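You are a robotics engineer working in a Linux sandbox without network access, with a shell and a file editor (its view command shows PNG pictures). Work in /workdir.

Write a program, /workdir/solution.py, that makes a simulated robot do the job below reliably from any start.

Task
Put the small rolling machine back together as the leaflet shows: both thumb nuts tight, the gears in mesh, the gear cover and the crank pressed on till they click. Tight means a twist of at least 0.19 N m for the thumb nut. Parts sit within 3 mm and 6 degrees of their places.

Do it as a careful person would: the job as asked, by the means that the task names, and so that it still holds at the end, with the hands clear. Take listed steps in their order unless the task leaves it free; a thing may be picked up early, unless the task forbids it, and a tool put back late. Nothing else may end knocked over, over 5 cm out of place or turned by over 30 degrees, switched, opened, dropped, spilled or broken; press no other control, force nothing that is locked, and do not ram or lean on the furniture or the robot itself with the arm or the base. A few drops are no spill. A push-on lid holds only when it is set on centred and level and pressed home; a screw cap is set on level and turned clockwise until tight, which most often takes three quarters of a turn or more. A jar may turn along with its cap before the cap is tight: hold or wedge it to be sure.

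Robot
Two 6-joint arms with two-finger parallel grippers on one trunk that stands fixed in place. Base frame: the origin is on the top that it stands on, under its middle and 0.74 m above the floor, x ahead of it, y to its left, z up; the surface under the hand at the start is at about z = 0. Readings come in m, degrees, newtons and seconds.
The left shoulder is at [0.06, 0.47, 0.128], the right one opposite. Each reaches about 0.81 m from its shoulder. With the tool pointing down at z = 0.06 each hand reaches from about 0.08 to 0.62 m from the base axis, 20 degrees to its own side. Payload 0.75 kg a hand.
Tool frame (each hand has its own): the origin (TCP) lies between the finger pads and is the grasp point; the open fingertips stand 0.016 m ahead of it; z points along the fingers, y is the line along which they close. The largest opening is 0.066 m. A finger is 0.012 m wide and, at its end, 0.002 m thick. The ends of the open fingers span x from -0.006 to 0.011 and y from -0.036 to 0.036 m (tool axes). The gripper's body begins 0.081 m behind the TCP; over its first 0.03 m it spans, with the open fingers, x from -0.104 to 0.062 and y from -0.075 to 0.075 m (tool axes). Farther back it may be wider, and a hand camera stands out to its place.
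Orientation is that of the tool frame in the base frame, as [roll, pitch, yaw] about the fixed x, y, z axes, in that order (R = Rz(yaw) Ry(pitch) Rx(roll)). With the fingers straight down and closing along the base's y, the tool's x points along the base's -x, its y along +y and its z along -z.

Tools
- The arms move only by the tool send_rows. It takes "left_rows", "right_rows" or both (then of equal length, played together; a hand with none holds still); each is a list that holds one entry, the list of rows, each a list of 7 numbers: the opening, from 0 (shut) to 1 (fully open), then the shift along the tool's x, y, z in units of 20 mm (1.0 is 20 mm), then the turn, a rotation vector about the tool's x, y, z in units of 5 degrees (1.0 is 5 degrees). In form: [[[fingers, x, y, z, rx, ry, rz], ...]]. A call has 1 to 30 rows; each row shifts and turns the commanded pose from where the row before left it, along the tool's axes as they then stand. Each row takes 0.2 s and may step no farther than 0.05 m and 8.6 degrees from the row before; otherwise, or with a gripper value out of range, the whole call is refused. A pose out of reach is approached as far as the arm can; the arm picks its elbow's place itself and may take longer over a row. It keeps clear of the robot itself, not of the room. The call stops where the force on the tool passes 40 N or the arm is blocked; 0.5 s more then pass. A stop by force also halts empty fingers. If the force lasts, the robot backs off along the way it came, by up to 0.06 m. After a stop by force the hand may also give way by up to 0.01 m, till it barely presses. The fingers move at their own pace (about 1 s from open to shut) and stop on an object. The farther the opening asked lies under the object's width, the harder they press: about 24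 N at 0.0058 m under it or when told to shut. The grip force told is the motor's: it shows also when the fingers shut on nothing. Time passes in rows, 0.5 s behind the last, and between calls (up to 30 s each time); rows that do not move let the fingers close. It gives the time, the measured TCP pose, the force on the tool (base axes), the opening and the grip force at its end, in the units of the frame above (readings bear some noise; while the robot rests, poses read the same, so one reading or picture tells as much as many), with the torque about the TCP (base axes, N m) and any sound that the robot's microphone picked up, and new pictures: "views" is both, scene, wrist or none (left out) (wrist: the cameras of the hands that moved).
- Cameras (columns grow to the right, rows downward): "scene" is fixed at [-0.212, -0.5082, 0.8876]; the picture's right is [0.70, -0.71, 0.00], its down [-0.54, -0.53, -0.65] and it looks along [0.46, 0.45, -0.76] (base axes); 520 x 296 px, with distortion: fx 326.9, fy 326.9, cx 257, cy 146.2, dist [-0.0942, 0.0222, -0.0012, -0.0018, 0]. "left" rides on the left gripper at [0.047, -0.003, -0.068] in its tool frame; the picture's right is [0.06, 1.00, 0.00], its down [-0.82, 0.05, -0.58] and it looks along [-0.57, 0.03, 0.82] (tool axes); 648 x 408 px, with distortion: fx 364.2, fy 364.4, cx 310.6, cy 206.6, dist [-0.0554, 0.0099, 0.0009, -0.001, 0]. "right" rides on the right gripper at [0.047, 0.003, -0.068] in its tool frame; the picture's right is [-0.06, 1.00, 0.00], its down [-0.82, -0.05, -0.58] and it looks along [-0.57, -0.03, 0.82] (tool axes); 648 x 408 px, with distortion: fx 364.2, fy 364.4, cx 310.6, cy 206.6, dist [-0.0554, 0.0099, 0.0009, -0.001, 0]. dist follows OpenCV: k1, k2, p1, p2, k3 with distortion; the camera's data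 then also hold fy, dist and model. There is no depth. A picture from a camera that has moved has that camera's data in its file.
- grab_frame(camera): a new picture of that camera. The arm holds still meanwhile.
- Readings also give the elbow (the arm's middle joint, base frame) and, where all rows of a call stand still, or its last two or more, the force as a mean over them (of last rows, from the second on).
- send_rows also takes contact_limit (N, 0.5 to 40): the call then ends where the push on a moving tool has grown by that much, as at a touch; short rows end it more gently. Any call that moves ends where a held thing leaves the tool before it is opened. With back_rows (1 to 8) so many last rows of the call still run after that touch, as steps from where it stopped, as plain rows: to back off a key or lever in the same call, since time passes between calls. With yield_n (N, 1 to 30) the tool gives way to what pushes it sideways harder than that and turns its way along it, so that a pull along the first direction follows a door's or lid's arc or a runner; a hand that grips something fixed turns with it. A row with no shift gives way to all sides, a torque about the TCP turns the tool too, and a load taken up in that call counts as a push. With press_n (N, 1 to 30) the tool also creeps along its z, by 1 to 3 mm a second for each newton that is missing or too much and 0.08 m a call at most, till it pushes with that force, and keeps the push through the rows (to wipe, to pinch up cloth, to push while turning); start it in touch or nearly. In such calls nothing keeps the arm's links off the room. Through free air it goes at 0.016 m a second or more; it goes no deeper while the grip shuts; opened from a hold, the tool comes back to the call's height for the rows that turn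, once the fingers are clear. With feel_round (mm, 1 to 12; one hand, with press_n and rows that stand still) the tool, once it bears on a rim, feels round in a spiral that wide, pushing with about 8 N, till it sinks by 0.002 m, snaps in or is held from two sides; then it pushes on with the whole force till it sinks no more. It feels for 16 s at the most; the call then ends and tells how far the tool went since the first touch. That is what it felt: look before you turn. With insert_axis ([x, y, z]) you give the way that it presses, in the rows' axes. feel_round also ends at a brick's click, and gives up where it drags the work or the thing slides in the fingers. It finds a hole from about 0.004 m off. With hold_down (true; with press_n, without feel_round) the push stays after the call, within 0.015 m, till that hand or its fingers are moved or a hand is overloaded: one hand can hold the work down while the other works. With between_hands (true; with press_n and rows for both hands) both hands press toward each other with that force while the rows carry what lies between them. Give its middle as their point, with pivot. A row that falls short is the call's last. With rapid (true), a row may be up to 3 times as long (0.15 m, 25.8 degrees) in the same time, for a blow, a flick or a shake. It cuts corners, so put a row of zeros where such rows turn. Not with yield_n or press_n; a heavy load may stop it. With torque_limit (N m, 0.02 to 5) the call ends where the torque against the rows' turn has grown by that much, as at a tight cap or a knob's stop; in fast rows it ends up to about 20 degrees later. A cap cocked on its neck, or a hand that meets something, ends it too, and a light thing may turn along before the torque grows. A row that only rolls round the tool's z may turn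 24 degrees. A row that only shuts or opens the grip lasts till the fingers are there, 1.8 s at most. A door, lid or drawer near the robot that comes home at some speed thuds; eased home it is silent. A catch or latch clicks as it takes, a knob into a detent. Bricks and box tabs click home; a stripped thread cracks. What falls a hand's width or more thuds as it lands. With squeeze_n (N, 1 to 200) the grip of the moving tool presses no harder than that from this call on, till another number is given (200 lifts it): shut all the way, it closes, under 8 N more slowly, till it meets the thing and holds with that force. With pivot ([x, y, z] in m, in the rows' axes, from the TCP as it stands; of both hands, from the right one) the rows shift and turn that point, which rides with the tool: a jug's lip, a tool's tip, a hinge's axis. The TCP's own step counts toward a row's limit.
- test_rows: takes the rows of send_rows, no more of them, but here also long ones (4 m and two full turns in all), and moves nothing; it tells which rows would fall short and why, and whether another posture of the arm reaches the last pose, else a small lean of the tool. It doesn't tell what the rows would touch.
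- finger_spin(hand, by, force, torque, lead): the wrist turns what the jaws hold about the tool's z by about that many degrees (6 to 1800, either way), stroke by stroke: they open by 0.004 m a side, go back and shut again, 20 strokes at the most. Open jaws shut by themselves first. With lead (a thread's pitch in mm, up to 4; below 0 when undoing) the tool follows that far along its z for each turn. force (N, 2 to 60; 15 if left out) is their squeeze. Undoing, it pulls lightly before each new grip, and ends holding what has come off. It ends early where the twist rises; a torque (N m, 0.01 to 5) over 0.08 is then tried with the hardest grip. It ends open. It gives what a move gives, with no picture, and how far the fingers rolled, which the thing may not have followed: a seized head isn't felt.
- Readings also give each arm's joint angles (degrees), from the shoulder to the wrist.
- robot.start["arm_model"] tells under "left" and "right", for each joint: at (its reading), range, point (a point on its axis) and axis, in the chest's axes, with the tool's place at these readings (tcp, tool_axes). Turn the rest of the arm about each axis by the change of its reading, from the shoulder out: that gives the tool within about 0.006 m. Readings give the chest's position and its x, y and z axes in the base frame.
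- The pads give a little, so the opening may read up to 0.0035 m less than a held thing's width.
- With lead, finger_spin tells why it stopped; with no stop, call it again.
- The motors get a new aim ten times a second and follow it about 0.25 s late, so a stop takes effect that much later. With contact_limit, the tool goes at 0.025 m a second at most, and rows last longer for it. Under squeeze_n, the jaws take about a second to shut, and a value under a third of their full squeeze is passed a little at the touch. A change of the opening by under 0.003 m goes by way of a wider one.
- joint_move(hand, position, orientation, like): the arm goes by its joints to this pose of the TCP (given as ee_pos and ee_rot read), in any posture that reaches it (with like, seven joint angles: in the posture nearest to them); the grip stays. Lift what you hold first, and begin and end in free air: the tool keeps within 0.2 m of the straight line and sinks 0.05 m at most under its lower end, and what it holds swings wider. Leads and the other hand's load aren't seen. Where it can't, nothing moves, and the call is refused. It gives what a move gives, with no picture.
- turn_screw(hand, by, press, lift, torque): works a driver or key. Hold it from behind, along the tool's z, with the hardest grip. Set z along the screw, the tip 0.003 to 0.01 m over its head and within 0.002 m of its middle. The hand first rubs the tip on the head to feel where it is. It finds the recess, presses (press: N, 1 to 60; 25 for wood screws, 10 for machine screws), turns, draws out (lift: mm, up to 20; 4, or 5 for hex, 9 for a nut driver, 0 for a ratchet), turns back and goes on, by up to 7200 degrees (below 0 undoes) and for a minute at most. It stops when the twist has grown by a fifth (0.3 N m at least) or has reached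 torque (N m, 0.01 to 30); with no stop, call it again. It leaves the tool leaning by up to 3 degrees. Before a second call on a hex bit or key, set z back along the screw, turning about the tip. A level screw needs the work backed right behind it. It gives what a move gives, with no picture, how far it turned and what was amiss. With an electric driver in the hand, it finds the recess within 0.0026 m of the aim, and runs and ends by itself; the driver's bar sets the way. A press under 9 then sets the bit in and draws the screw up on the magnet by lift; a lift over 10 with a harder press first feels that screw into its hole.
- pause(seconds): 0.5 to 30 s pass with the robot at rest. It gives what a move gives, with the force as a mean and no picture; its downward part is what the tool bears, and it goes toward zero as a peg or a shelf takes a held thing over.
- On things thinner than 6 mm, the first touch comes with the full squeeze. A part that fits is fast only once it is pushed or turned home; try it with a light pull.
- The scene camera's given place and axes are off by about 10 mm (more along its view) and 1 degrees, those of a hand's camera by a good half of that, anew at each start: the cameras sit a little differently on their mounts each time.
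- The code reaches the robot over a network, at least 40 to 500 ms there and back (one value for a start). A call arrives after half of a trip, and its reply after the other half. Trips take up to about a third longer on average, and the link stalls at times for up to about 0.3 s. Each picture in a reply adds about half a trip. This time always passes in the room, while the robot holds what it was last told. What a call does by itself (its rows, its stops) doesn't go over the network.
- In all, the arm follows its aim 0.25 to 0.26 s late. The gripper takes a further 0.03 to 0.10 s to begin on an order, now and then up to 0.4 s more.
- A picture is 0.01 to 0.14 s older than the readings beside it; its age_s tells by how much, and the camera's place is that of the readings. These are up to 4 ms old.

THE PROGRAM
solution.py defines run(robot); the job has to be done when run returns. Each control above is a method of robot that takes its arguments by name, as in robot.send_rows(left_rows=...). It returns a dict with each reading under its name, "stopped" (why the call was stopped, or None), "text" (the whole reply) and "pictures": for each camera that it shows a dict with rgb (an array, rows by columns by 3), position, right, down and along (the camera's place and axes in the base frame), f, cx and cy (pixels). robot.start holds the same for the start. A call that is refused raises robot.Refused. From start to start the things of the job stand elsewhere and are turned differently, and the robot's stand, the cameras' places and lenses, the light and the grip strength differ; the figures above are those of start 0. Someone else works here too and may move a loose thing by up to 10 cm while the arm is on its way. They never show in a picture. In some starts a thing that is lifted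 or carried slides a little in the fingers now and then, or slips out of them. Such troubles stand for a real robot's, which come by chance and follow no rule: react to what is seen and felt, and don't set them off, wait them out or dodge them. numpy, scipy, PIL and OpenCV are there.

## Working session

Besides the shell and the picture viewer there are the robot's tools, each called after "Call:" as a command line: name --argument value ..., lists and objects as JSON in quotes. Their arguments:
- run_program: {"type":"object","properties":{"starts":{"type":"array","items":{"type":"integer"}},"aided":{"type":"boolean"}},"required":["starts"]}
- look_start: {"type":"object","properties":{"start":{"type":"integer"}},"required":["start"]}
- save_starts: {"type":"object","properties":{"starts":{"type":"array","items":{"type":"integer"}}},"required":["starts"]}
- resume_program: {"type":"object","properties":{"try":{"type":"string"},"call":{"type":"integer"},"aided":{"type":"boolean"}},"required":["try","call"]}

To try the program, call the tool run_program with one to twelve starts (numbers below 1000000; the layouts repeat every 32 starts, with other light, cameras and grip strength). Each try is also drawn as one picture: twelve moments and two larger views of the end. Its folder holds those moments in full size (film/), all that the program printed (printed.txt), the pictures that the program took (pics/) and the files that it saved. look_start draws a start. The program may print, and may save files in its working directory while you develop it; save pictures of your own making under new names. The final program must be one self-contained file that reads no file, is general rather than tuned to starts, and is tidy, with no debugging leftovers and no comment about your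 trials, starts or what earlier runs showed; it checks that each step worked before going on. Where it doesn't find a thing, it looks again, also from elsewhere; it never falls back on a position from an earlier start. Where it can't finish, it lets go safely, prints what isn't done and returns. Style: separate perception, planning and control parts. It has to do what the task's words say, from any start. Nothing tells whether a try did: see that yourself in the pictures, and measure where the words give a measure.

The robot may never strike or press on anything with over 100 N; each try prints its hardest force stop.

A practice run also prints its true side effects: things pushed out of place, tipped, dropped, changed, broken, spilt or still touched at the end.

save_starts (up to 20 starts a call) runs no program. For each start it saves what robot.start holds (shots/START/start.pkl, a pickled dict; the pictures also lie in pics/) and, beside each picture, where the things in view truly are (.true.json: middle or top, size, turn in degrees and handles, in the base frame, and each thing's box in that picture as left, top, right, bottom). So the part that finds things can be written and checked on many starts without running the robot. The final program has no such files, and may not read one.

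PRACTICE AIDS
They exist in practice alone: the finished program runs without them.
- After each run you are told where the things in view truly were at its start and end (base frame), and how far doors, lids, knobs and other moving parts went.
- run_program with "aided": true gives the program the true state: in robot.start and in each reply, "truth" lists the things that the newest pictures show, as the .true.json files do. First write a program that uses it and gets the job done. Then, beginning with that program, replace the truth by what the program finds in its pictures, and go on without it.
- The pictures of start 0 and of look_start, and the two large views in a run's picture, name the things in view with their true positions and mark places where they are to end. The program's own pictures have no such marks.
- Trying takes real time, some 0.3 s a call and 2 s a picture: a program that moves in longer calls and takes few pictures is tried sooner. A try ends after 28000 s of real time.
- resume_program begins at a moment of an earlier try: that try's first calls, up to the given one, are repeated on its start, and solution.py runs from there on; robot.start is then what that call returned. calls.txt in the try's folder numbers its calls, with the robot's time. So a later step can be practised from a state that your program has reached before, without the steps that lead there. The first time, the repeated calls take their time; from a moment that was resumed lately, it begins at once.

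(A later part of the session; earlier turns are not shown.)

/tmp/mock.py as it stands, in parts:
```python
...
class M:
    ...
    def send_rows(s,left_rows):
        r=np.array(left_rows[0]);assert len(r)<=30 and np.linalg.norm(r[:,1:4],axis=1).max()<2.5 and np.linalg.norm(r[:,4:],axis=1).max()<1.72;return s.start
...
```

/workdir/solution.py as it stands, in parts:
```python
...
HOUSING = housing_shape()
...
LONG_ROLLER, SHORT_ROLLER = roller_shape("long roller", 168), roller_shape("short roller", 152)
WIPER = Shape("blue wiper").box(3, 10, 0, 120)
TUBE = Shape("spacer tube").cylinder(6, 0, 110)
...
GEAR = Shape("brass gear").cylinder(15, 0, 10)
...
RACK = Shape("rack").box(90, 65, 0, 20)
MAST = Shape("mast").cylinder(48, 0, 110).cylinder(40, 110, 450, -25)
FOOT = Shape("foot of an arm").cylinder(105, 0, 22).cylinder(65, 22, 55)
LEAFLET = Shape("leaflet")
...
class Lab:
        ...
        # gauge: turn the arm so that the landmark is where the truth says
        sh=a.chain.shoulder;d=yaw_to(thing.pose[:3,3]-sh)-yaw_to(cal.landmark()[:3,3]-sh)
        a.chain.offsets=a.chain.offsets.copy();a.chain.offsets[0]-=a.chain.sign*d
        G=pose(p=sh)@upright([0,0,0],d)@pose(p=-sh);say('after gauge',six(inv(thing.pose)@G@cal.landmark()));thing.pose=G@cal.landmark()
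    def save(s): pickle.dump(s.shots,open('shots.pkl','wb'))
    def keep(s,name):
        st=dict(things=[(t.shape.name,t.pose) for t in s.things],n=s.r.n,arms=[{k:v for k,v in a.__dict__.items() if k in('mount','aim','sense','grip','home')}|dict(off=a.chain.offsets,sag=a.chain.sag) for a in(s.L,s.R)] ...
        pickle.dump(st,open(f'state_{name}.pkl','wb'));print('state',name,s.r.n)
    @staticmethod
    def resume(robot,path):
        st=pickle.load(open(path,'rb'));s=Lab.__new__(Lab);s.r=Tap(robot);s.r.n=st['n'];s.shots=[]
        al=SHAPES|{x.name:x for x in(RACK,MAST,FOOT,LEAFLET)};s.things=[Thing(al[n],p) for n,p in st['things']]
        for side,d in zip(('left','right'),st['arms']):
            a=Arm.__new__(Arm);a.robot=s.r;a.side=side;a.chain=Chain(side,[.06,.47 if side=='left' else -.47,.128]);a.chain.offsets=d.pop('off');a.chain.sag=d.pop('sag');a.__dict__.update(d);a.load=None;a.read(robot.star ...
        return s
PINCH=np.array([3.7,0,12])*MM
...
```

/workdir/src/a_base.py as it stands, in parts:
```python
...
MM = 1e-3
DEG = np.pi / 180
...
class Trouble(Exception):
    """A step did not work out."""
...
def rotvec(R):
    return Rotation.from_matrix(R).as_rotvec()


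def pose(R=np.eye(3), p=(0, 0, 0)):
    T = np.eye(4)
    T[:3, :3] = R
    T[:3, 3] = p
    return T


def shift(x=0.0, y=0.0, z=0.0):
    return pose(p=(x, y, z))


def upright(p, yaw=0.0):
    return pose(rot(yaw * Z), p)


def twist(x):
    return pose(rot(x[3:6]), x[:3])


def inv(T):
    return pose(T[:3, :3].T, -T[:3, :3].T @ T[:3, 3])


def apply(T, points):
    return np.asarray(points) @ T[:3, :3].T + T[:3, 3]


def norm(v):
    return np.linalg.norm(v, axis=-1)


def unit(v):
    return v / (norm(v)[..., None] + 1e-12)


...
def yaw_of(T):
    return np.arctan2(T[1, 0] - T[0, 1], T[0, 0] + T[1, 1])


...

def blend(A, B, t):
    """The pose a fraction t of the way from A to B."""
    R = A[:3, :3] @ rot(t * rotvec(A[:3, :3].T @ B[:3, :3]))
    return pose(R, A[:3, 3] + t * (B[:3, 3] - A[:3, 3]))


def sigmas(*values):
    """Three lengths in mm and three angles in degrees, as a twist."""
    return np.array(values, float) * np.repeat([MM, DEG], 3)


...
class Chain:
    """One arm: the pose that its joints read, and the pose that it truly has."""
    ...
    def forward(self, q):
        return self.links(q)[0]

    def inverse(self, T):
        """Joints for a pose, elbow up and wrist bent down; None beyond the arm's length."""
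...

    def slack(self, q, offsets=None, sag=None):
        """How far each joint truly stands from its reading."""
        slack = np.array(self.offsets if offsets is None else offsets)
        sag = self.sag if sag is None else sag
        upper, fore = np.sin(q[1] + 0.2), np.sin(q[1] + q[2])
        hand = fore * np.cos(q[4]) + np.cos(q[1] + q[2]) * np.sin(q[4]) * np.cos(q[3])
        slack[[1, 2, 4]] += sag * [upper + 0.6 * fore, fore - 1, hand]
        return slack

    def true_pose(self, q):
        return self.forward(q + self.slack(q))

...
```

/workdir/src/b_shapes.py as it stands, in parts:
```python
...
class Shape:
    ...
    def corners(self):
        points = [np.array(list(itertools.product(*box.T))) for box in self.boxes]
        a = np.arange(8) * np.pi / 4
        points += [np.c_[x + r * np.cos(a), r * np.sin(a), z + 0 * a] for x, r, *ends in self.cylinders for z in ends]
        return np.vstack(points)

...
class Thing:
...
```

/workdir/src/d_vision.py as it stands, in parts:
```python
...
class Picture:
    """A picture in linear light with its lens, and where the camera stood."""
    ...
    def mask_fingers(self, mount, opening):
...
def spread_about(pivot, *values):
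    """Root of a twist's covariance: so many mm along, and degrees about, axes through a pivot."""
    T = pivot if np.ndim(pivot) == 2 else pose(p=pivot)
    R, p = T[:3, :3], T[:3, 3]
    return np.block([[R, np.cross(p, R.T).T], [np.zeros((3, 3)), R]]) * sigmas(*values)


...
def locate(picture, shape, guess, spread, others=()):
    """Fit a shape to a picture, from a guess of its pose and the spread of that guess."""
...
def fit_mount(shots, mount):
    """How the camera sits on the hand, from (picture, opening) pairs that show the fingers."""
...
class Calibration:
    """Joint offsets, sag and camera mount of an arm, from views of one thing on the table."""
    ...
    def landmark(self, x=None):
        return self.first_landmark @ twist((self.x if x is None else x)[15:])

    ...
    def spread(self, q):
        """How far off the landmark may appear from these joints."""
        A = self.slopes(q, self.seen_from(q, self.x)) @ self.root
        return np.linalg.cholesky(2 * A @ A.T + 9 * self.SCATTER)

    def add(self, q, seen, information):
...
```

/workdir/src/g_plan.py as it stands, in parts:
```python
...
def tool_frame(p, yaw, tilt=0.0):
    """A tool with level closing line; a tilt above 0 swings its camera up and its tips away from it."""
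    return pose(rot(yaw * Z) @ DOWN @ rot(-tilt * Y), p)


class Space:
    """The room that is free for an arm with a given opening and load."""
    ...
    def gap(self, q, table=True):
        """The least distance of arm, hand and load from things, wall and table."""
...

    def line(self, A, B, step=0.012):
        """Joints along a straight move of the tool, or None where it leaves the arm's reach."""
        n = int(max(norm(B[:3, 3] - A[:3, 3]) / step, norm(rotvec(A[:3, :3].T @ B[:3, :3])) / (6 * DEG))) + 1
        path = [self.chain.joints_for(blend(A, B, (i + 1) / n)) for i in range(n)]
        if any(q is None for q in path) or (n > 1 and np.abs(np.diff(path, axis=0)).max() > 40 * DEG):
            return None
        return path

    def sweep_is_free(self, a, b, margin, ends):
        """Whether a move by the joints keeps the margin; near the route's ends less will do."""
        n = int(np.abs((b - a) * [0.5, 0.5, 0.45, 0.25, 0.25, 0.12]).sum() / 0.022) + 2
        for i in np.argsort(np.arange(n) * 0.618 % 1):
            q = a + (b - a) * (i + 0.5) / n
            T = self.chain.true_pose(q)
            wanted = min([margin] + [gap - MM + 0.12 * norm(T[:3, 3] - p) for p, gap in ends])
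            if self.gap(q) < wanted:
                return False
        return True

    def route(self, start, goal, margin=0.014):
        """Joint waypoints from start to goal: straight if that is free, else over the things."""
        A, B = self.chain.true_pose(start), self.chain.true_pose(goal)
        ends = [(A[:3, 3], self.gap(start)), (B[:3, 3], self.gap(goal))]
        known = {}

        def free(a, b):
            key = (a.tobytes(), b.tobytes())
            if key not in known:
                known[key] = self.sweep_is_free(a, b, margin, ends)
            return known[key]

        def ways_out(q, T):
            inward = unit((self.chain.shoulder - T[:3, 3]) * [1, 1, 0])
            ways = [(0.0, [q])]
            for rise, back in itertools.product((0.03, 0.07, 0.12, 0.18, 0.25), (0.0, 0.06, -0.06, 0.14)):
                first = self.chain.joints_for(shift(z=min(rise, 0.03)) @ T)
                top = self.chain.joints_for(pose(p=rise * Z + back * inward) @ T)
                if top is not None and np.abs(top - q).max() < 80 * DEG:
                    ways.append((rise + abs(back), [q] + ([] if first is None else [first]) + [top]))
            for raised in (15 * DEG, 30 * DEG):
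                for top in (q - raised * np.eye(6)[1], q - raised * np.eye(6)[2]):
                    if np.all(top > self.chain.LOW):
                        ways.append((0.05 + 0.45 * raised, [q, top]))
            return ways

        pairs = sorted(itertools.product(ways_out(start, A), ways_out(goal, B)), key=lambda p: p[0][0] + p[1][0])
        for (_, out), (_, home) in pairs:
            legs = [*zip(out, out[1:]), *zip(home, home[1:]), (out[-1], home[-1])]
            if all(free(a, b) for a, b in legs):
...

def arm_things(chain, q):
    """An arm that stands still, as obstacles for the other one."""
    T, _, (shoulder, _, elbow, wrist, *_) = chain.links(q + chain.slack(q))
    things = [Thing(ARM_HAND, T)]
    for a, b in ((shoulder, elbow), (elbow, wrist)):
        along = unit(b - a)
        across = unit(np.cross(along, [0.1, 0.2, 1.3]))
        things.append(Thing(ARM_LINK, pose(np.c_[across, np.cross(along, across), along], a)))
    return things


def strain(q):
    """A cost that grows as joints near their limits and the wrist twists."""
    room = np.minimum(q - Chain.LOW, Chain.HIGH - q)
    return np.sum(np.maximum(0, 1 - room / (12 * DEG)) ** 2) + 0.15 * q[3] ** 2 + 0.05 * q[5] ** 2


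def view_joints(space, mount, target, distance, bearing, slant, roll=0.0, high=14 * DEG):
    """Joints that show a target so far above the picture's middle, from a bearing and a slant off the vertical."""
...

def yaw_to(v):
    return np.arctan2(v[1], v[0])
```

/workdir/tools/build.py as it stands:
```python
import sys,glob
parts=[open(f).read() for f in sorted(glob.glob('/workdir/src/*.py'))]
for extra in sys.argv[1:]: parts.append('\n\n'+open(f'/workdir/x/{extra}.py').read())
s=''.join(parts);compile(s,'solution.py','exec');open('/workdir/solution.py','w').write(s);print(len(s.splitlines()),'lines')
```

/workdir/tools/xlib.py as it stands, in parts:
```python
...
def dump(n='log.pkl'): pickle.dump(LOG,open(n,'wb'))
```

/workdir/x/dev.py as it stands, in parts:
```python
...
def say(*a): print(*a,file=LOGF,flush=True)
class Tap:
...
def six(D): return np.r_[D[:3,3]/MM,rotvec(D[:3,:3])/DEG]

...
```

View /workdir/v/a.png

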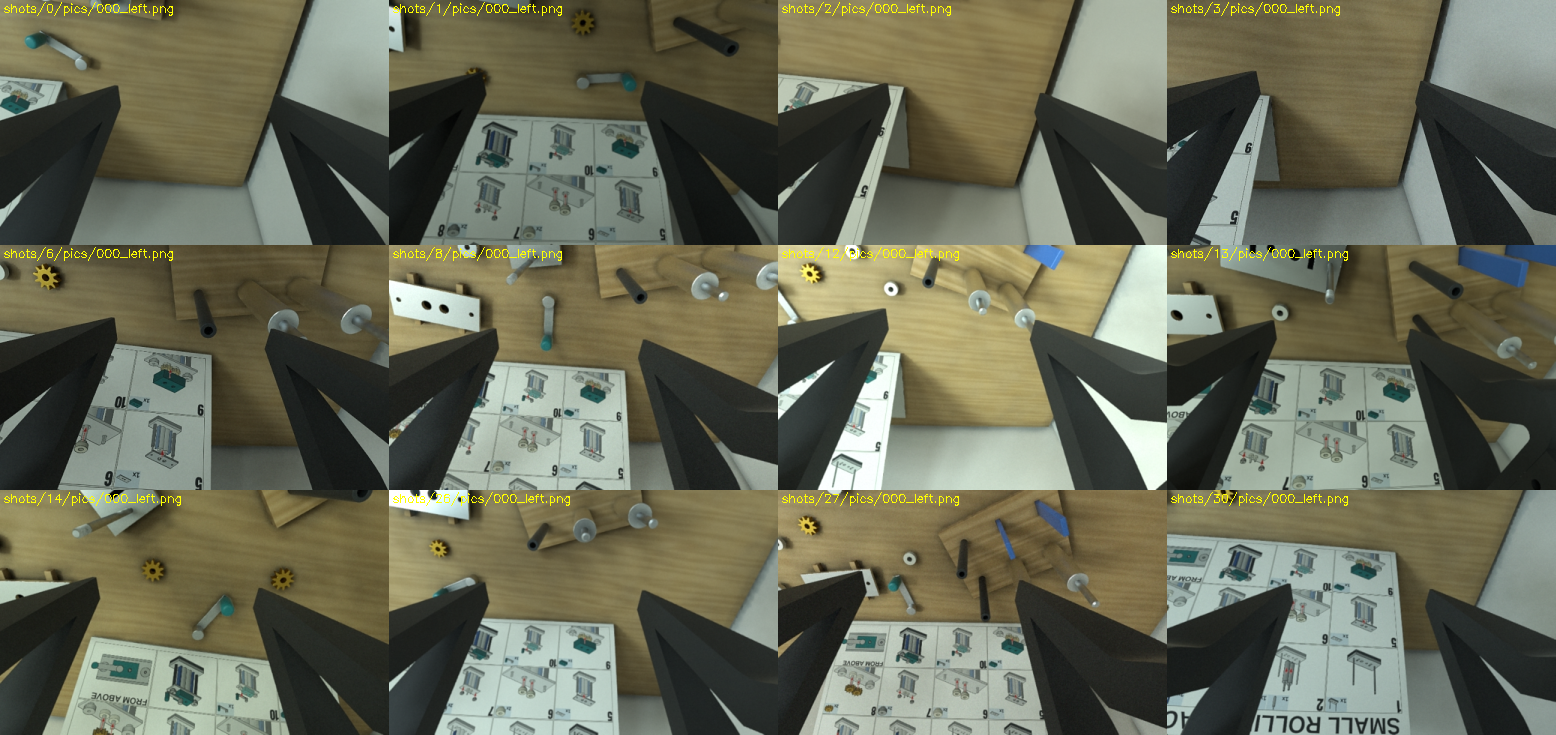

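```bash
cd /workdir; cat > src/i_arm.py <<'E'


# ---------------------------------------------------------------------------
# Control: one arm
# ---------------------------------------------------------------------------

FULL_OPENING = 0.066


class Arm:
    """Moves an arm by its joints, allowing for their friction, and takes its pictures."""

    PLAY = np.array([0.35, 0.48, 0.41, 0.16, 0.12, 0.33]) * DEG
    STILL = np.array([0.1, 0.1, 0.13, 0.1, 0.1, 0.15]) * DEG

    def __init__(self, robot, side):
        self.robot, self.side = robot, side
        shoulder = np.add(robot.start["chest position"], robot.start["arm_model"][side]["point"][1])
        self.chain = Chain(side, shoulder)
        self.read(robot.start)
        self.mount = inv(self.chain.forward(self.q)) @ Picture(robot.start["pictures"][side]).pose
        self.aim, self.drift, self.grip = self.q, np.zeros(6), 1.0
        self.load = None

    def read(self, reply):
        self.reply = reply
        R = Rotation.from_euler("xyz", reply[self.side + "_ee_rot"], degrees=True).as_matrix()
        rough = np.delete(reply[self.side + "_joint angles"], 2) * DEG
        q = self.chain.inverse(pose(R, reply[self.side + "_ee_pos"]))
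        self.q = q if q is not None and np.abs(q - rough).max() < DEG else rough
        self.opening = reply[self.side + "_opening"]
        self.force = np.array(reply[self.side + "_contact_force"])

    @property
    def tool(self):
        return self.chain.true_pose(self.q)

    def bias(self, q):
        """How far a joint's aim must lie from it to bear the arm's weight."""
        upper, _, hand = self.chain.levers(q)
        prior = [0, -0.68 - 0.5 * upper - 0.4 * hand, -0.47 - 0.7 * upper + 0.6 * hand, 0, 0.2 * upper - hand, 0]
        return np.array(prior) * DEG + self.drift

    def renew_aim(self, rise=0.004):
        """Give the arm an aim outright, so that the rows start from a known one."""
        T = shift(z=rise) @ self.chain.forward(self.q + self.bias(self.q))
        angles = Rotation.from_matrix(T[:3, :3]).as_euler("xyz", degrees=True)
        self.read(self.robot.joint_move(hand=self.side, position=T[:3, 3].tolist(), orientation=angles.tolist(),
                                        like=list(self.reply[self.side + "_joint angles"])))
        self.aim = self.chain.inverse(T)

    def rows_along(self, aims, pace):
        rows, last = [], self.aim
        for q in aims:
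            n = 1
            while True:
                poses = [self.chain.forward(last + (q - last) * i / n) for i in range(n + 1)]
                steps = np.array([untwist(inv(A) @ B) for A, B in zip(poses, poses[1:])])
                excess = max(norm(steps[:, :3]).max() / pace, norm(steps[:, 3:]).max() / (8.3 * DEG))
                if excess <= 1:
                    break
                n = max(n + 1, int(n * excess))
            for i, step in enumerate(steps):
                row = np.r_[self.grip, step[:3] / 0.02, step[3:] / (5 * DEG)]
                rows.append((row.tolist(), last + (q - last) * (i + 1) / n))
            last = q
        return rows

    def send(self, aims, pace=0.04, **options):
        """Send the joints through these aims; tells why the arm stopped, if it did."""
        rows = self.rows_along(aims, pace)
        for first in range(0, len(rows), 30):
            batch = rows[first:first + 30]
            self.read(self.robot.send_rows(**{self.side + "_rows": [[row for row, _ in batch]]}, **options))
            self.aim = batch[-1][1]
            if self.reply["stopped"] or "out of reach" in self.reply["text"]:
                self.aim = self.q
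                return self.reply["stopped"] or "out of reach"
        return None

    def follow(self, path, free=True, **options):
        """Go through joint readings, with the aim ahead of each joint by its friction."""
        aims, last, sense = [], self.q, np.zeros(6)
        for q in path:
            moves = np.abs(q - last) > self.STILL
            sense = np.where(moves, np.sign(q - last), sense)
            aims.append(q + self.bias(q) + sense * self.PLAY)
            last = np.where(moves, q, last)
        stopped = self.send(aims + aims[-1:], **options)
        if free and not stopped:
            lead = self.aim - self.q - self.bias(self.q)
            expected = np.where(sense != 0, sense * self.PLAY, np.clip(lead, -self.PLAY, self.PLAY))
            self.drift = np.clip(self.drift + 0.55 * (lead - expected), -2.5 * DEG, 2.5 * DEG)
        return stopped

    def joints_for(self, T):
        q = self.chain.joints_for(T)
        if q is None:
            raise Trouble("a pose is out of reach")
        return q

    def move(self, T, pace=0.012, **options):
        """Move the tool straight to a pose."""
        A = self.tool
        n = int(max(norm(T[:3, 3] - A[:3, 3]) / (0.8 * pace), norm(untwist(inv(A) @ T)[3:]) / (6 * DEG))) + 1
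        return self.follow([self.joints_for(blend(A, T, (i + 1) / n)) for i in range(n)], **options)

    def settle(self, T, across=0.9 * MM, up=1.0 * MM, turn=0.6 * DEG, point=(0, 0, 0), tries=6):
        """Repeat a move until a point of the tool is near enough; the demand eases with each try."""
        for n in range(tries):
            miss, ease = apply(T, point) - apply(self.tool, point), 1 + 0.12 * n
            if norm(miss[:2]) < across * ease and abs(miss[2]) < up * ease \
                    and norm(untwist(inv(T) @ self.tool)[3:]) < turn * ease:
                break
            self.follow([self.joints_for(T)])

    def set_fingers(self, opening, **options):
        self.grip = float(np.clip(opening / FULL_OPENING, 0, 1))
        self.send([self.aim] * 2, **options)

    def picture(self):
        self.send([self.aim], views="wrist")
        picture = Picture(self.reply["pictures"][self.side])
        picture.pose, picture.joints = self.tool @ self.mount, self.q
        picture.mask_fingers(self.mount, self.opening)
        return picture
E
python - <<'E'
s=open('/workdir/src/a_base.py').read()
s=s.replace('''def inv(T):''','''def untwist(T):
    return np.r_[T[:3, 3], rotvec(T[:3, :3])]


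def inv(T):''')
s=s.replace('''    def slack(self, q, offsets=None, sag=None):''','''    @staticmethod
    def levers(q):
        """How far out the upper arm, the forearm and the hand point."""
        upper, fore = np.sin(q[1] + 0.2), np.sin(q[1] + q[2])
        return upper, fore, fore * np.cos(q[4]) + np.cos(q[1] + q[2]) * np.sin(q[4]) * np.cos(q[3])

    def slack(self, q, offsets=None, sag=None):''')
s=s.replace('''        upper, fore = np.sin(q[1] + 0.2), np.sin(q[1] + q[2])
        hand = fore * np.cos(q[4]) + np.cos(q[1] + q[2]) * np.sin(q[4]) * np.cos(q[3])
        slack[[''','''        upper, fore, hand = self.levers(q)
        slack[[''')
s=s.replace('''def blend(A''','''def yaw_to(v):
    return np.arctan2(v[1], v[0])


def blend(A''')
open('/workdir/src/a_base.py','w').write(s)
s=open('/workdir/src/g_plan.py').read()
s=s[:s.index('\n\ndef yaw_to')]
a=s.index('    def line(self, A, B');b=s.index('    def sweep_is_free')
s=s[:a]+s[b:]
open('/workdir/src/g_plan.py','w').write(s)
E
cat > x/lab.py <<'E'
import json
SHAPES={s.name:s for s in HANDLING}|{HOUSING.name:HOUSING}
class Lab:
    def __init__(s,robot,start):
        s.r=Tap(robot);s.L=Arm(s.r,'left');s.R=Arm(s.r,'right');s.shots=[];s.fitted=[];s.step=0
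        s.things=[Thing(SHAPES[t['name']],upright([*t['centre'][:2],t['foot_top_z'][0]],t['yaw']*DEG)@shift(-.0327*(t['name']=='crank'))) for t in robot.start['truth'] if t['name'] in SHAPES]
        inr=[t for t in s.things if t.shape in(LONG_ROLLER,SHORT_ROLLER,WIPER,TUBE)]
        c=np.mean([t.pose[:3,3] for t in inr],0)*[1,1,0]
        s.things+=[Thing(RACK,upright(c,yaw_of(inr[0].pose))),Thing(MAST,np.eye(4)),Thing(FOOT,shift(.06,.47)),Thing(FOOT,shift(.06,-.47)),Thing(LEAFLET,shift(.47,.108))]
        s.H=s.get(HOUSING)
    def get(s,shape,k=0): return [t for t in s.things if t.shape is shape][k]
    def all(s): return s.things+[Thing(t.shape,s.H.pose@t.pose) for t in s.fitted]
    def space(s,a,skip=(),opening=None,load=True):
        o=s.R if a is s.L else s.L;return Space(a.chain,[t for t in s.all() if t not in skip]+arm_things(o.chain,o.q),opening or a.opening,a.load if load else None)
    def go(s,a,q,**k):
        t=time.time();r=s.space(a).route(a.q,q)
        if time.time()-t>1: say('slow route',time.time()-t)
        if r is None: raise Trouble('no route')
        st=a.follow(r,**k)
        if st: raise Trouble(st)
    def view(s,a,target,dist,bearing,slant,tag=''):
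        sp=s.space(a);best=None
        home=yaw_to(a.chain.shoulder-target)
        for dd,db,ds,roll in itertools.product((0,.03,.06,.1),(0,.4,-.4),(0,-.25,.25),(0,.6,-.6,1.2,-1.2,2,-2,3)):
            c=dd*8+abs(db)+abs(ds)*2+abs(roll)*.2
            if best and c>best[0]: continue
            q=view_joints(sp,a.mount,target,dist+dd,home+bearing+db,max(0,slant+ds),roll)
            if q is None: continue
            c+=strain(q)
            if (best is None or c<best[0]) and sp.gap(q)>.018: best=(c,q)
        if best is None: raise Trouble('no view')
        s.go(a,best[1]);return s.snap(a,tag)
    def snap(s,a,tag=''):
        p=a.picture();s.shots.append(dict(data=a.reply['pictures'][a.side],q=a.q,side=a.side,pose=p.pose,tool=a.tool,opening=a.opening,n=s.r.n,tag=tag,truth=s.r.truth,fits=[]));return p
    def loc(s,p,shape,guess,spread,others=(),tag=''):
        f=locate(p,shape,guess,spread,others);s.shots[-1]['fits'].append((shape.name,guess,f.pose,spread,[(a.name,b) for a,b in others]))
        say('  loc',len(s.shots)-1,tag,shape.name,round(f.support,2),f.count,six(inv(guess)@f.pose),'sd',norm(f.spread)/sigmas(1,1,1,1,1,1));return f
    def truth(s,name,near):
        c=[t for t in s.r.truth if t['name']==name]
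        if c:
            t=min(c,key=lambda t:norm(np.array(t['centre'])-near));H=[t for t in s.r.truth if t['name']=='end housing']
            rel=apply(inv(upright([*H[0]['centre'][:2],0],H[0]['yaw']*DEG)),t['centre'])/MM if H else None
            say('  TRUTH',name,t['centre'],'rel',rel,'yaw',t['yaw'],'tilt',t['tilt'],t['foot_top_z'],'housing',[(h['centre'],h['yaw'],h['tilt']) for h in H])
    def mount(s,a):
        shots=[]
        for o in(.03,.008,.066):
            a.set_fingers(o);p=a.picture();shots.append((Picture(a.reply['pictures'][a.side]),a.opening))
        m=fit_mount(shots,a.mount);say('mount',six(inv(a.mount)@m));a.mount=m
    def calibrate(s,a,thing):
        cal=Calibration(a.chain,a.mount,thing.pose);target=apply(thing.pose,[0,0,.05])
        for k,(d,b,sl) in enumerate([(.27,0,.2),(.25,1.4,.5),(.25,-1.4,.5),(.24,3.1,.4),(.22,0,.6),(.22,0,0)]):
            p=s.view(a,target,d,b,sl);others=[(t.shape,t.pose) for t in s.things if t is not thing]
            f=s.loc(p,thing.shape,cal.landmark(),cal.spread(a.q) if k else spread_about(inv(thing.pose)@p.pose,10,10,6,2.5,2.5,4),others)
            if f.support>.6: cal.add(a.q,inv(p.pose)@f.pose,f.information);a.mount=cal.mount()
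        say(cal.x[:9]/DEG,six(inv(thing.pose)@cal.landmark()));thing.pose=cal.landmark()
    def save(s): pickle.dump(s.shots,open('shots.pkl','wb'))
    def keep(s,name):
        st=dict(things=[(t.shape.name,t.pose) for t in s.things],fitted=[(t.shape.name,t.pose) for t in s.fitted],step=s.step,n=s.r.n,arms=[{k:v for k,v in a.__dict__.items() if k in('mount','aim','drift','grip')}|dict(off=a.chain.offsets,sag=a.chain.sag,load=a.load and (a.load.shape.name,a.load.pose)) for a in(s.L,s.R)])
        pickle.dump(st,open(f'state_{s.r.n}.pkl','wb'));say('STATE',name,s.r.n,'wall %.0f'%(time.time()-T0))
    @staticmethod
    def resume(robot,path):
        st=pickle.load(open(path,'rb'));s=Lab.__new__(Lab);s.r=Tap(robot);s.r.n=st['n'];s.shots=[];s.step=st['step']
        al=SHAPES|{x.name:x for x in(RACK,MAST,FOOT,LEAFLET)};s.things=[Thing(al[n],p) for n,p in st['things']];s.fitted=[Thing(al[n],p) for n,p in st['fitted']];s.H=s.get(HOUSING)
        for side,d in zip(('left','right'),st['arms']):
            a=Arm.__new__(Arm);a.robot=s.r;a.side=side;a.chain=Chain(side,[.06,.47 if side=='left' else -.47,.128]);a.chain.offsets=d.pop('off');a.chain.sag=d.pop('sag');l=d.pop('load');a.__dict__.update(d);a.load=l and Thing(al[l[0]],l[1]);a.read(robot.start);setattr(s,side[0].upper(),a)
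        return s
    def others(s,*skip): return [(t.shape,t.pose) for t in s.all() if t not in skip and t.shape in SHAPES.values()]
    def pick(s,a,t,place,rise,tilts=TILTS):
        h=HANDLING[t.shape];op=h.width*MM+SPARE;top=t.shape.corners[:,2].max()
        a.set_fingers(.066);p=s.view(a,apply(t.pose,[0,0,top-.005]),.15,0,.4)
        tall=top>.1
        f=s.loc(p,t.shape,t.pose,spread_about([0,0,0],5,5,1.5,*[1.5 if tall else .3]*2,(18 if t.shape is GEAR else 3) if h.period else 0),s.others(t),'far');t.pose=f.pose
        _,grip=plan_grip(s.space(a,[t],op-.003),t,place,rise,tilts);say('grip',six(grip))
        a.set_fingers(op);H=shift(z=pick_heights(t.shape)[2])@t.pose@grip;s.go(a,a.joints_for(H));p=s.snap(a)
        f=s.loc(p,t.shape,t.pose,np.c_[f.spread,spread_about(inv(t.pose)@p.pose,.7,.7,.7,.2,.2,.2)][:,:],s.others(t),'near');t.pose=f.pose
        T=t.pose@grip;n0=s.r.n;a.move(shift(z=.006)@T);a.settle(shift(z=.006)@T,2*MM,2*MM,DEG,PAD,2);a.move(T);a.settle(T,1.1*MM,.9*MM,.8*DEG,PAD);e0=six(inv(T)@a.tool)
        a.set_fingers(0);say('pick',t.shape.name,'calls',s.r.n-n0,'err',e0,'after',six(inv(T)@a.tool),'open',a.opening,'grip',a.reply[a.side+'_grasp_force'],'F',a.force)
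        G=inv(grip);m=inv(a.tool)@t.pose;D=untwist(m@grip);D[[1,3,5]]=0;a.load=Thing(t.shape,twist(D)@G);s.things.remove(t)
        a.move(shift(z=h.lift*MM)@a.tool);s.in_hand(a,s.snap(a))
    def in_hand(s,a,p):
        l=a.load;T=a.tool@l.pose;sp=spread_about(inv(l.pose)@pose(p=PAD),1.5,.3,1.5,.4,2,3 if l.shape is GEAR else .5)
        f=s.loc(p,l.shape,T,sp,tag='hand');new=inv(a.tool)@f.pose;say('     in hand change',six(new@inv(l.pose)),'foot',(new[:3,3]-l.pose[:3,3])/MM);l.pose=new
    def see_machine(s,a,p):
        oth=s.others(s.H)+([(a.load.shape,a.tool@a.load.pose)] if a.load else [])
        f=s.loc(p,HOUSING,s.H.pose,spread_about([0,0,.06],2,2,1,.3,.3,1),oth,'machine')
        if f.support>.5: s.H.pose=f.pose
    def approach(s,a,st):
        h=HANDLING[st.shape];rise=(st.start-st.seat+8)*MM
        place=s.H.pose@shift(st.x*MM,0,st.seat*MM)
        c,P=place_options(s.space(a,(),h.width*MM+.008,False),place,st.shape,inv(a.load.pose),rise)[0];rel=upright(place[:3,3]*0,yaw_of(inv(place)@P));rel=shift(st.x*MM,0,st.seat*MM)@rel
        sp=s.space(a);best=None
        for dx,dy,dz in([(0,.03,.015),(0,-.03,.015),(0,.045,.015),(0,-.045,.015)] if st.start<100 else [(0,0,.025),(0,.015,.02),(0,-.015,.02),(0,0,.012)]):
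            T=s.H.pose@shift(dx,dy,dz+(st.start-st.seat)*MM)@rel@inv(a.load.pose);q=a.chain.joints_for(T)
            if q is not None:
                c=-sp.gap(q)
                if best is None or c<best[0]-.002: best=(c,q)
        s.go(a,best[1]);p=s.snap(a);s.in_hand(a,p);s.see_machine(a,p)
        return rel
    def foot(s,a,rel): return six(inv(s.H.pose@shift(rel[0,3]))@a.tool@a.load.pose@inv(pose(rel[:3,:3])))
    def at(s,a,st,rel,z,dx=0,dy=0): return s.H.pose@shift(dx*MM,dy*MM,(z-st.seat)*MM)@rel@inv(a.load.pose)
    def release(s,a,st,rel):
        a.set_fingers(a.opening+.009);s.fitted.append(Thing(st.shape,rel));l=a.load;a.load=None
        a.move(shift(z=max(.03,(200-st.seat-HANDLING[st.shape].tips)*MM if st.seat>100 else .04))@a.tool);s.snap(a,'after');s.truth(st.shape.name,apply(s.H.pose@rel,[0,0,.01]))
E
cat > x/e3.py <<'E'
def insert(s,a,st,rel):
    pt=a.load.pose[:3,3]
    a.move(s.at(a,st,rel,st.start+8));say(' hover',s.foot(a,rel))
    if st.start>st.mouth: a.settle(s.at(a,st,rel,st.start+6),point=pt,up=2*MM)
    for k in range(6):
        T=s.at(a,st,rel,st.mouth+3.5);a.move(T);n0=s.r.n;a.settle(T,.7*MM,1.5*MM,point=pt);say(' settled',s.r.n-n0,s.foot(a,rel),a.force)
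        a.move(s.at(a,st,rel,st.mouth-6),pace=.003,free=False);f=s.foot(a,rel);say(' peck',k,f,a.force)
        if f[2]<st.mouth-3: break
    else: raise Trouble('not in')
    a.move(s.at(a,st,rel,st.seat+4),pace=.008,free=False,contact_limit=15);say(' near',s.foot(a,rel),a.force)
    a.move(s.at(a,st,rel,st.seat-4),pace=.003,free=False);say(' seat',s.foot(a,rel),a.force)
def run(robot):
    s=Lab(robot,17);L=s.L
    try:
        L.renew_aim(.02);s.mount(L);s.calibrate(L,s.H)
        while s.step<7:
            s.keep(f'step {s.step}');st=STEPS[s.step]
            s.pick(L,s.get(st.shape),s.H.pose@shift(st.x*MM,0,st.seat*MM),(st.start-st.seat+8)*MM)
            rel=s.approach(L,st);insert(s,L,st,rel);s.release(L,st,rel);s.step+=1
        s.keep('end')
    finally: s.save();print(time.time()-T0)
E
python tools/build.py dev lab e3
```

```text
1189 lines
```

Call:
run_program --starts '[17]' --aided true

```text
start 17: the program crashed; ended at 26 s after 12 calls; force stops 0; side effects: none; picture: runs/015_start17/film.png
truly, at the start (base frame, m): end housing middle [0.25, 0.141, 0.078], turned -95.0 degrees; long roller middle [0.36, 0.412, 0.093], turned -99.0 degrees; short roller middle [0.351, 0.353, 0.085], turned -99.0 degrees; side plate middle [0.344, -0.045, 0.015], turned -96.0 degrees; blue wiper middle [0.291, 0.422, 0.066], turned -99.0 degrees; spacer tube middle [0.342, 0.293, 0.075], turned -99.0 degrees; nylon bush middle [0.355, 0.114, 0.007], turned 180.0 degrees; brass gear middle [0.43, 0.116, 0.005], turned -71.0 degrees; blue wiper middle [0.282, 0.363, 0.066], turned -99.0 degrees; spacer tube middle [0.273, 0.304, 0.075], turned -99.0 degrees; nylon bush middle [0.377, 0.184, 0.007], turned 162.0 degrees; brass gear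 middle [0.34, -0.15, 0.005], turned 96.0 degrees; thumb nut middle [0.073, 0.179, 0.009], turned 47.0 degrees; thumb nut middle [0.212, -0.076, 0.009], turned 35.0 degrees; gear cover middle [0.091, -0.154, 0.013], turned 176.0 degrees; crank middle [0.132, 0.122, 0.018], turned -87.0 degrees
truly, at the end (base frame, m): end housing middle [0.25, 0.141, 0.078], turned -95.0 degrees; long roller middle [0.36, 0.412, 0.093], turned -99.0 degrees; short roller middle [0.351, 0.353, 0.085], turned -99.0 degrees; side plate middle [0.344, -0.045, 0.015], turned -96.0 degrees; blue wiper middle [0.291, 0.422, 0.066], turned -99.0 degrees; spacer tube middle [0.342, 0.293, 0.075], turned -99.0 degrees; nylon bush middle [0.355, 0.114, 0.007], turned 180.0 degrees; brass gear middle [0.43, 0.116, 0.005], turned -71.0 degrees; blue wiper middle [0.282, 0.363, 0.066], turned -99.0 degrees; spacer tube middle [0.273, 0.304, 0.075], turned -99.0 degrees; nylon bush middle [0.377, 0.184, 0.007], turned 162.0 degrees; brass gear middle [0.34, -0.15, 0.005], turned 96.0 degrees; thumb nut middle [0.073, 0.179, 0.009], turned 47.0 degrees; thumb nut middle [0.212, -0.076, 0.009], turned 35.0 degrees; gear cover middle [0.091, -0.154, 0.013], turned 176.0 degrees; crank middle [0.132, 0.122, 0.018], turned -87.0 degrees
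19.982979774475098
Traceback (most recent call last):
  File "solution.py", line 1183, in run
    L.renew_aim(.02);s.mount(L);s.calibrate(L,s.H)
                                ~~~~~~~~~~~^^^^^^^
  File "solution.py", line 1115, in calibrate
    p=s.view(a,target,d,b,sl);others=[(t.shape,t.pose) for t in s.things if t is not thing]
  File "solution.py", line 1095, in view
    s.go(a,best[1]);return s.snap(a,tag)
    ~~~~^^^^^^^^^^^
  File "solution.py", line 1081, in go
    if r is None: raise Trouble('no route')
                  ^^^^^^^^^^^^^^^^^^^^^^^^^
<run_path>.Trouble: no route
```

```bash
cd /workdir; cut -c1-220 runs/015_start17/log.txt
```

```text
mount [3.93 3.46 6.67 0.07 0.54 0.1 ]
  loc 0  end housing 0.93 243 [ 0.59 -1.84  0.28  0.05 -0.54 -2.28] sd [0.08 0.06 0.25 0.04 0.05 0.05]
  loc 1  end housing 0.9 245 [-7.5   5.61  2.51 -0.08  1.83  1.53] sd [0.06 0.07 0.11 0.06 0.04 0.07]
```

```bash
cd /workdir; python - <<'E'
s=open('/workdir/src/g_plan.py').read()
a=s.index('    def sweep_is_free');b=s.index('def arm_things')
s=s[:a]+'''    def sweep_is_free(self, a, b, margin, ends):
        """Whether a move by the joints keeps the margin; near the route's ends less will do."""
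        n = int(travel(a, b) / 0.02) + 2
        for i in np.argsort(np.arange(1, n + 1) * 0.618 % 1):
            q = a + (b - a) * (i + 1) / n
            wanted = min([margin] + [gap - MM + 0.08 * travel(q, end) for end, gap in ends])
            if self.gap(q) < wanted:
                return False
        return True

    def ways_out(self, q):
        """(cost, waypoints) of moves that lift the hand out from among the things."""
        T = self.chain.true_pose(q)
        inward = unit((self.chain.shoulder - T[:3, 3]) * [1, 1, 0])
        first = self.chain.joints_for(shift(z=0.03) @ T)
        ways = [(0.0, [q])]
        for rise, back in itertools.product((0.03, 0.08, 0.14, 0.22), (0.0, 0.06, -0.06)):
            top = self.chain.joints_for(pose(p=rise * Z + back * inward) @ T)
            if top is not None and np.abs(top - q).max() < 80 * DEG:
                ways.append((rise + abs(back), [q, top] if first is None or rise < 0.05 else [q, first, top]))
        return ways

    def route(self, start, goal, margin=0.014):
        """Joint waypoints from start to goal: straight if that is free, else over or round the things."""
        ends = [(start, self.gap(start)), (goal, self.gap(goal))]
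        known = {}

        def free(*path):
            for a, b in zip(path, path[1:]):
                key = (a.tobytes(), b.tobytes())
                if key not in known:
                    known[key] = self.sweep_is_free(a, b, margin, ends)
                if not known[key]:
                    return False
            return True

        outs, homes = self.ways_out(start), self.ways_out(goal)
        for (_, out), (_, home) in sorted(itertools.product(outs, homes), key=lambda p: p[0][0] + p[1][0])[:60]:
            if free(*out) and free(*home) and free(out[-1], home[-1]):
                return (out + home[::-1])[1:]
        trees = [[way for _, way in ways if free(*way)] for ways in (outs, homes)]
        rng = np.random.default_rng(0)
        for n in range(900):
            grown, other = trees[n % 2], trees[1 - n % 2]
            q = grown[rng.integers(len(grown))][-1] + rng.normal(size=6) * rng.choice([3, 8, 20]) * DEG
            q = np.clip(q + rng.uniform(0, 0.4) * (other[0][0] - q), Chain.LOW, Chain.HIGH)
            way, back = (min(tree, key=lambda way: travel(way[-1], q)) for tree in (grown, other))
            if free(way[-1], q):
                grown.append(way + [q])
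                if free(q, back[-1]):
                    path = (way + [q] + back[::-1])[::-1 if n % 2 else 1]
                    for i in range(len(path) - 2, 0, -1):
                        if free(path[i - 1], path[i + 1]):
                            del path[i]
                    return path[1:]
        return None


def travel(a, b):
    """About how far the hand's outermost points go between two sets of joints."""
    return np.abs(b - a) @ [0.45, 0.45, 0.4, 0.22, 0.22, 0.12]


'''+s[b:]
open('/workdir/src/g_plan.py','w').write(s)
s=open('x/lab.py').read()
s=s.replace("        if r is None: raise Trouble('no route')","        if r is None: pickle.dump((s.space(a).__dict__|dict(hand=a.opening,load=a.load and (a.load.shape.name,a.load.pose),chain=a.chain.__dict__),a.q,q),open('noroute.pkl','wb'));raise Trouble('no route')")
open('x/lab.py','w').write(s)
E
python tools/build.py dev lab e3
```

```text
1207 lines
```

Call:
run_program --starts '[17]' --aided true

```text
start 17: the program crashed; ended at 36 s after 15 calls; force stops 0; side effects: none; picture: runs/016_start17/film.png
truly, at the start (base frame, m): end housing middle [0.25, 0.141, 0.078], turned -95.0 degrees; long roller middle [0.36, 0.412, 0.093], turned -99.0 degrees; short roller middle [0.351, 0.353, 0.085], turned -99.0 degrees; side plate middle [0.344, -0.045, 0.015], turned -96.0 degrees; blue wiper middle [0.291, 0.422, 0.066], turned -99.0 degrees; spacer tube middle [0.342, 0.293, 0.075], turned -99.0 degrees; nylon bush middle [0.355, 0.114, 0.007], turned 180.0 degrees; brass gear middle [0.43, 0.116, 0.005], turned -71.0 degrees; blue wiper middle [0.282, 0.363, 0.066], turned -99.0 degrees; spacer tube middle [0.273, 0.304, 0.075], turned -99.0 degrees; nylon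 bush middle [0.377, 0.184, 0.007], turned 162.0 degrees; brass gear middle [0.34, -0.15, 0.005], turned 96.0 degrees; thumb nut middle [0.073, 0.179, 0.009], turned 47.0 degrees; thumb nut middle [0.212, -0.076, 0.009], turned 35.0 degrees; gear cover middle [0.091, -0.154, 0.013], turned 176.0 degrees; crank middle [0.132, 0.122, 0.018], turned -87.0 degrees
truly, at the end (base frame, m): end housing middle [0.25, 0.141, 0.078], turned -95.0 degrees; short roller middle [0.351, 0.353, 0.085], turned -99.0 degrees; side plate middle [0.344, -0.045, 0.015], turned -96.0 degrees; spacer tube middle [0.342, 0.293, 0.075], turned -99.0 degrees; nylon bush middle [0.355, 0.114, 0.007], turned 180.0 degrees; brass gear middle [0.43, 0.116, 0.005], turned -71.0 degrees; blue wiper middle [0.282, 0.363, 0.066], turned -99.0 degrees; spacer tube middle [0.273, 0.304, 0.075], turned -99.0 degrees; nylon bush middle [0.377, 0.184, 0.007], turned 162.0 degrees; brass gear middle [0.34, -0.15, 0.005], turned 96.0 degrees; thumb nut middle [0.073, 0.179, 0.009], turned 47.0 degrees; thumb nut middle [0.212, -0.076, 0.009], turned 35.0 degrees; gear cover middle [0.091, -0.154, 0.013], turned 176.0 degrees; crank middle [0.132, 0.122, 0.018], turned -87.0 degrees; pine rest middle [0.344, -0.045, 0.006], turned -96.0 degrees; pine parts block middle [0.317, 0.358, 0.02], turned -99.0 degrees
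39.213900089263916
Traceback (most recent call last):
  File "solution.py", line 1201, in run
    L.renew_aim(.02);s.mount(L);s.calibrate(L,s.H)
                                ~~~~~~~~~~~^^^^^^^
  File "solution.py", line 1133, in calibrate
    p=s.view(a,target,d,b,sl);others=[(t.shape,t.pose) for t in s.things if t is not thing]
  File "solution.py", line 1112, in view
    if best is None: raise Trouble('no view')
                     ^^^^^^^^^^^^^^^^^^^^^^^^
<run_path>.Trouble: no view
```

```bash
cd /workdir; cut -c1-220 runs/016_start17/log.txt
```

```text
mount [3.93 3.46 6.67 0.07 0.54 0.1 ]
  loc 0  end housing 0.95 243 [ 0.5  -2.07  0.33 -0.01 -0.53 -2.36] sd [0.07 0.06 0.25 0.04 0.05 0.05]
  loc 1  end housing 0.9 244 [-7.4   5.43  2.5  -0.16  1.89  1.62] sd [0.06 0.07 0.1  0.06 0.04 0.07]
  loc 2  end housing 0.92 251 [-0.65 -0.23  0.91  0.11  0.26 -0.08] sd [0.07 0.07 0.14 0.04 0.04 0.05]
```

```bash
cd /workdir; python - <<'E'
s=open('x/lab.py').read()
s=s.replace("            p=s.view(a,target,d,b,sl);others=[(t.shape,t.pose) for t in s.things if t is not thing]","            try: p=s.view(a,target,d,b,sl)\n            except Trouble: continue\n            others=[(t.shape,t.pose) for t in s.things if t is not thing]")
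s=s.replace("    def save(s)","    def park(s,a): s.go(a,a.joints_for(tool_frame([.32,.43*a.chain.sign,.27],-.15*a.chain.sign)))\n    def save(s)")
open('x/lab.py','w').write(s)
s=open('x/e3.py').read()
s=s.replace("L.renew_aim(.02);","L.renew_aim(.02);s.park(s.R);")
open('x/e3.py','w').write(s)
E
python tools/build.py dev lab e3
```

```text
1210 lines
```

Call:
run_program --starts '[17]' --aided true

```text
start 17: the program crashed; ended at 291 s after 178 calls; force stops 0; side effects: roller tube1 is still touched; picture: runs/017_start17/film.png
truly, at the start (base frame, m): end housing middle [0.25, 0.141, 0.078], turned -95.0 degrees; long roller middle [0.36, 0.412, 0.093], turned -99.0 degrees; short roller middle [0.351, 0.353, 0.085], turned -99.0 degrees; side plate middle [0.344, -0.045, 0.015], turned -96.0 degrees; blue wiper middle [0.291, 0.422, 0.066], turned -99.0 degrees; spacer tube middle [0.342, 0.293, 0.075], turned -99.0 degrees; nylon bush middle [0.355, 0.114, 0.007], turned 180.0 degrees; brass gear middle [0.43, 0.116, 0.005], turned -71.0 degrees; blue wiper middle [0.282, 0.363, 0.066], turned -99.0 degrees; spacer tube middle [0.273, 0.304, 0.075], turned -99.0 degrees; nylon bush middle [0.377, 0.184, 0.007], turned 162.0 degrees; brass gear middle [0.34, -0.15, 0.005], turned 96.0 degrees; thumb nut middle [0.073, 0.179, 0.009], turned 47.0 degrees; thumb nut middle [0.212, -0.076, 0.009], turned 35.0 degrees; gear cover middle [0.091, -0.154, 0.013], turned 176.0 degrees; crank middle [0.132, 0.122, 0.018], turned -87.0 degrees
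truly, at the end (base frame, m): end housing middle [0.25, 0.141, 0.078], turned -95.0 degrees; long roller middle [0.249, 0.128, 0.099], turned 142.0 degrees; short roller middle [0.252, 0.153, 0.091], turned -169.0 degrees; side plate middle [0.344, -0.045, 0.015], turned -96.0 degrees; blue wiper middle [0.248, 0.109, 0.074], turned 85.0 degrees; spacer tube middle [0.245, 0.087, 0.081], turned 12.0 degrees; nylon bush middle [0.355, 0.114, 0.007], turned 180.0 degrees; brass gear middle [0.43, 0.116, 0.005], turned -71.0 degrees; blue wiper middle [0.253, 0.172, 0.074], turned -95.0 degrees; spacer tube middle [0.257, 0.197, 0.211], turned -155.0 degrees; nylon bush middle [0.377, 0.184, 0.007], turned 162.0 degrees; brass gear middle [0.34, -0.15, 0.005], turned 96.0 degrees; thumb nut middle [0.073, 0.179, 0.009], turned 47.0 degrees; thumb nut middle [0.212, -0.076, 0.009], turned 35.0 degrees; gear cover middle [0.091, -0.154, 0.013], turned 176.0 degrees; crank middle [0.132, 0.122, 0.018], turned -87.0 degrees
326.1580903530121
Traceback (most recent call last):
  File "solution.py", line 1208, in run
    rel=s.approach(L,st);insert(s,L,st,rel);s.release(L,st,rel);s.step+=1
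                         ~~~~~~^^^^^^^^^^^^
  File "solution.py", line 1198, in insert
    else: raise Trouble('not in')
          ^^^^^^^^^^^^^^^^^^^^^^^
<run_path>.Trouble: not in
```

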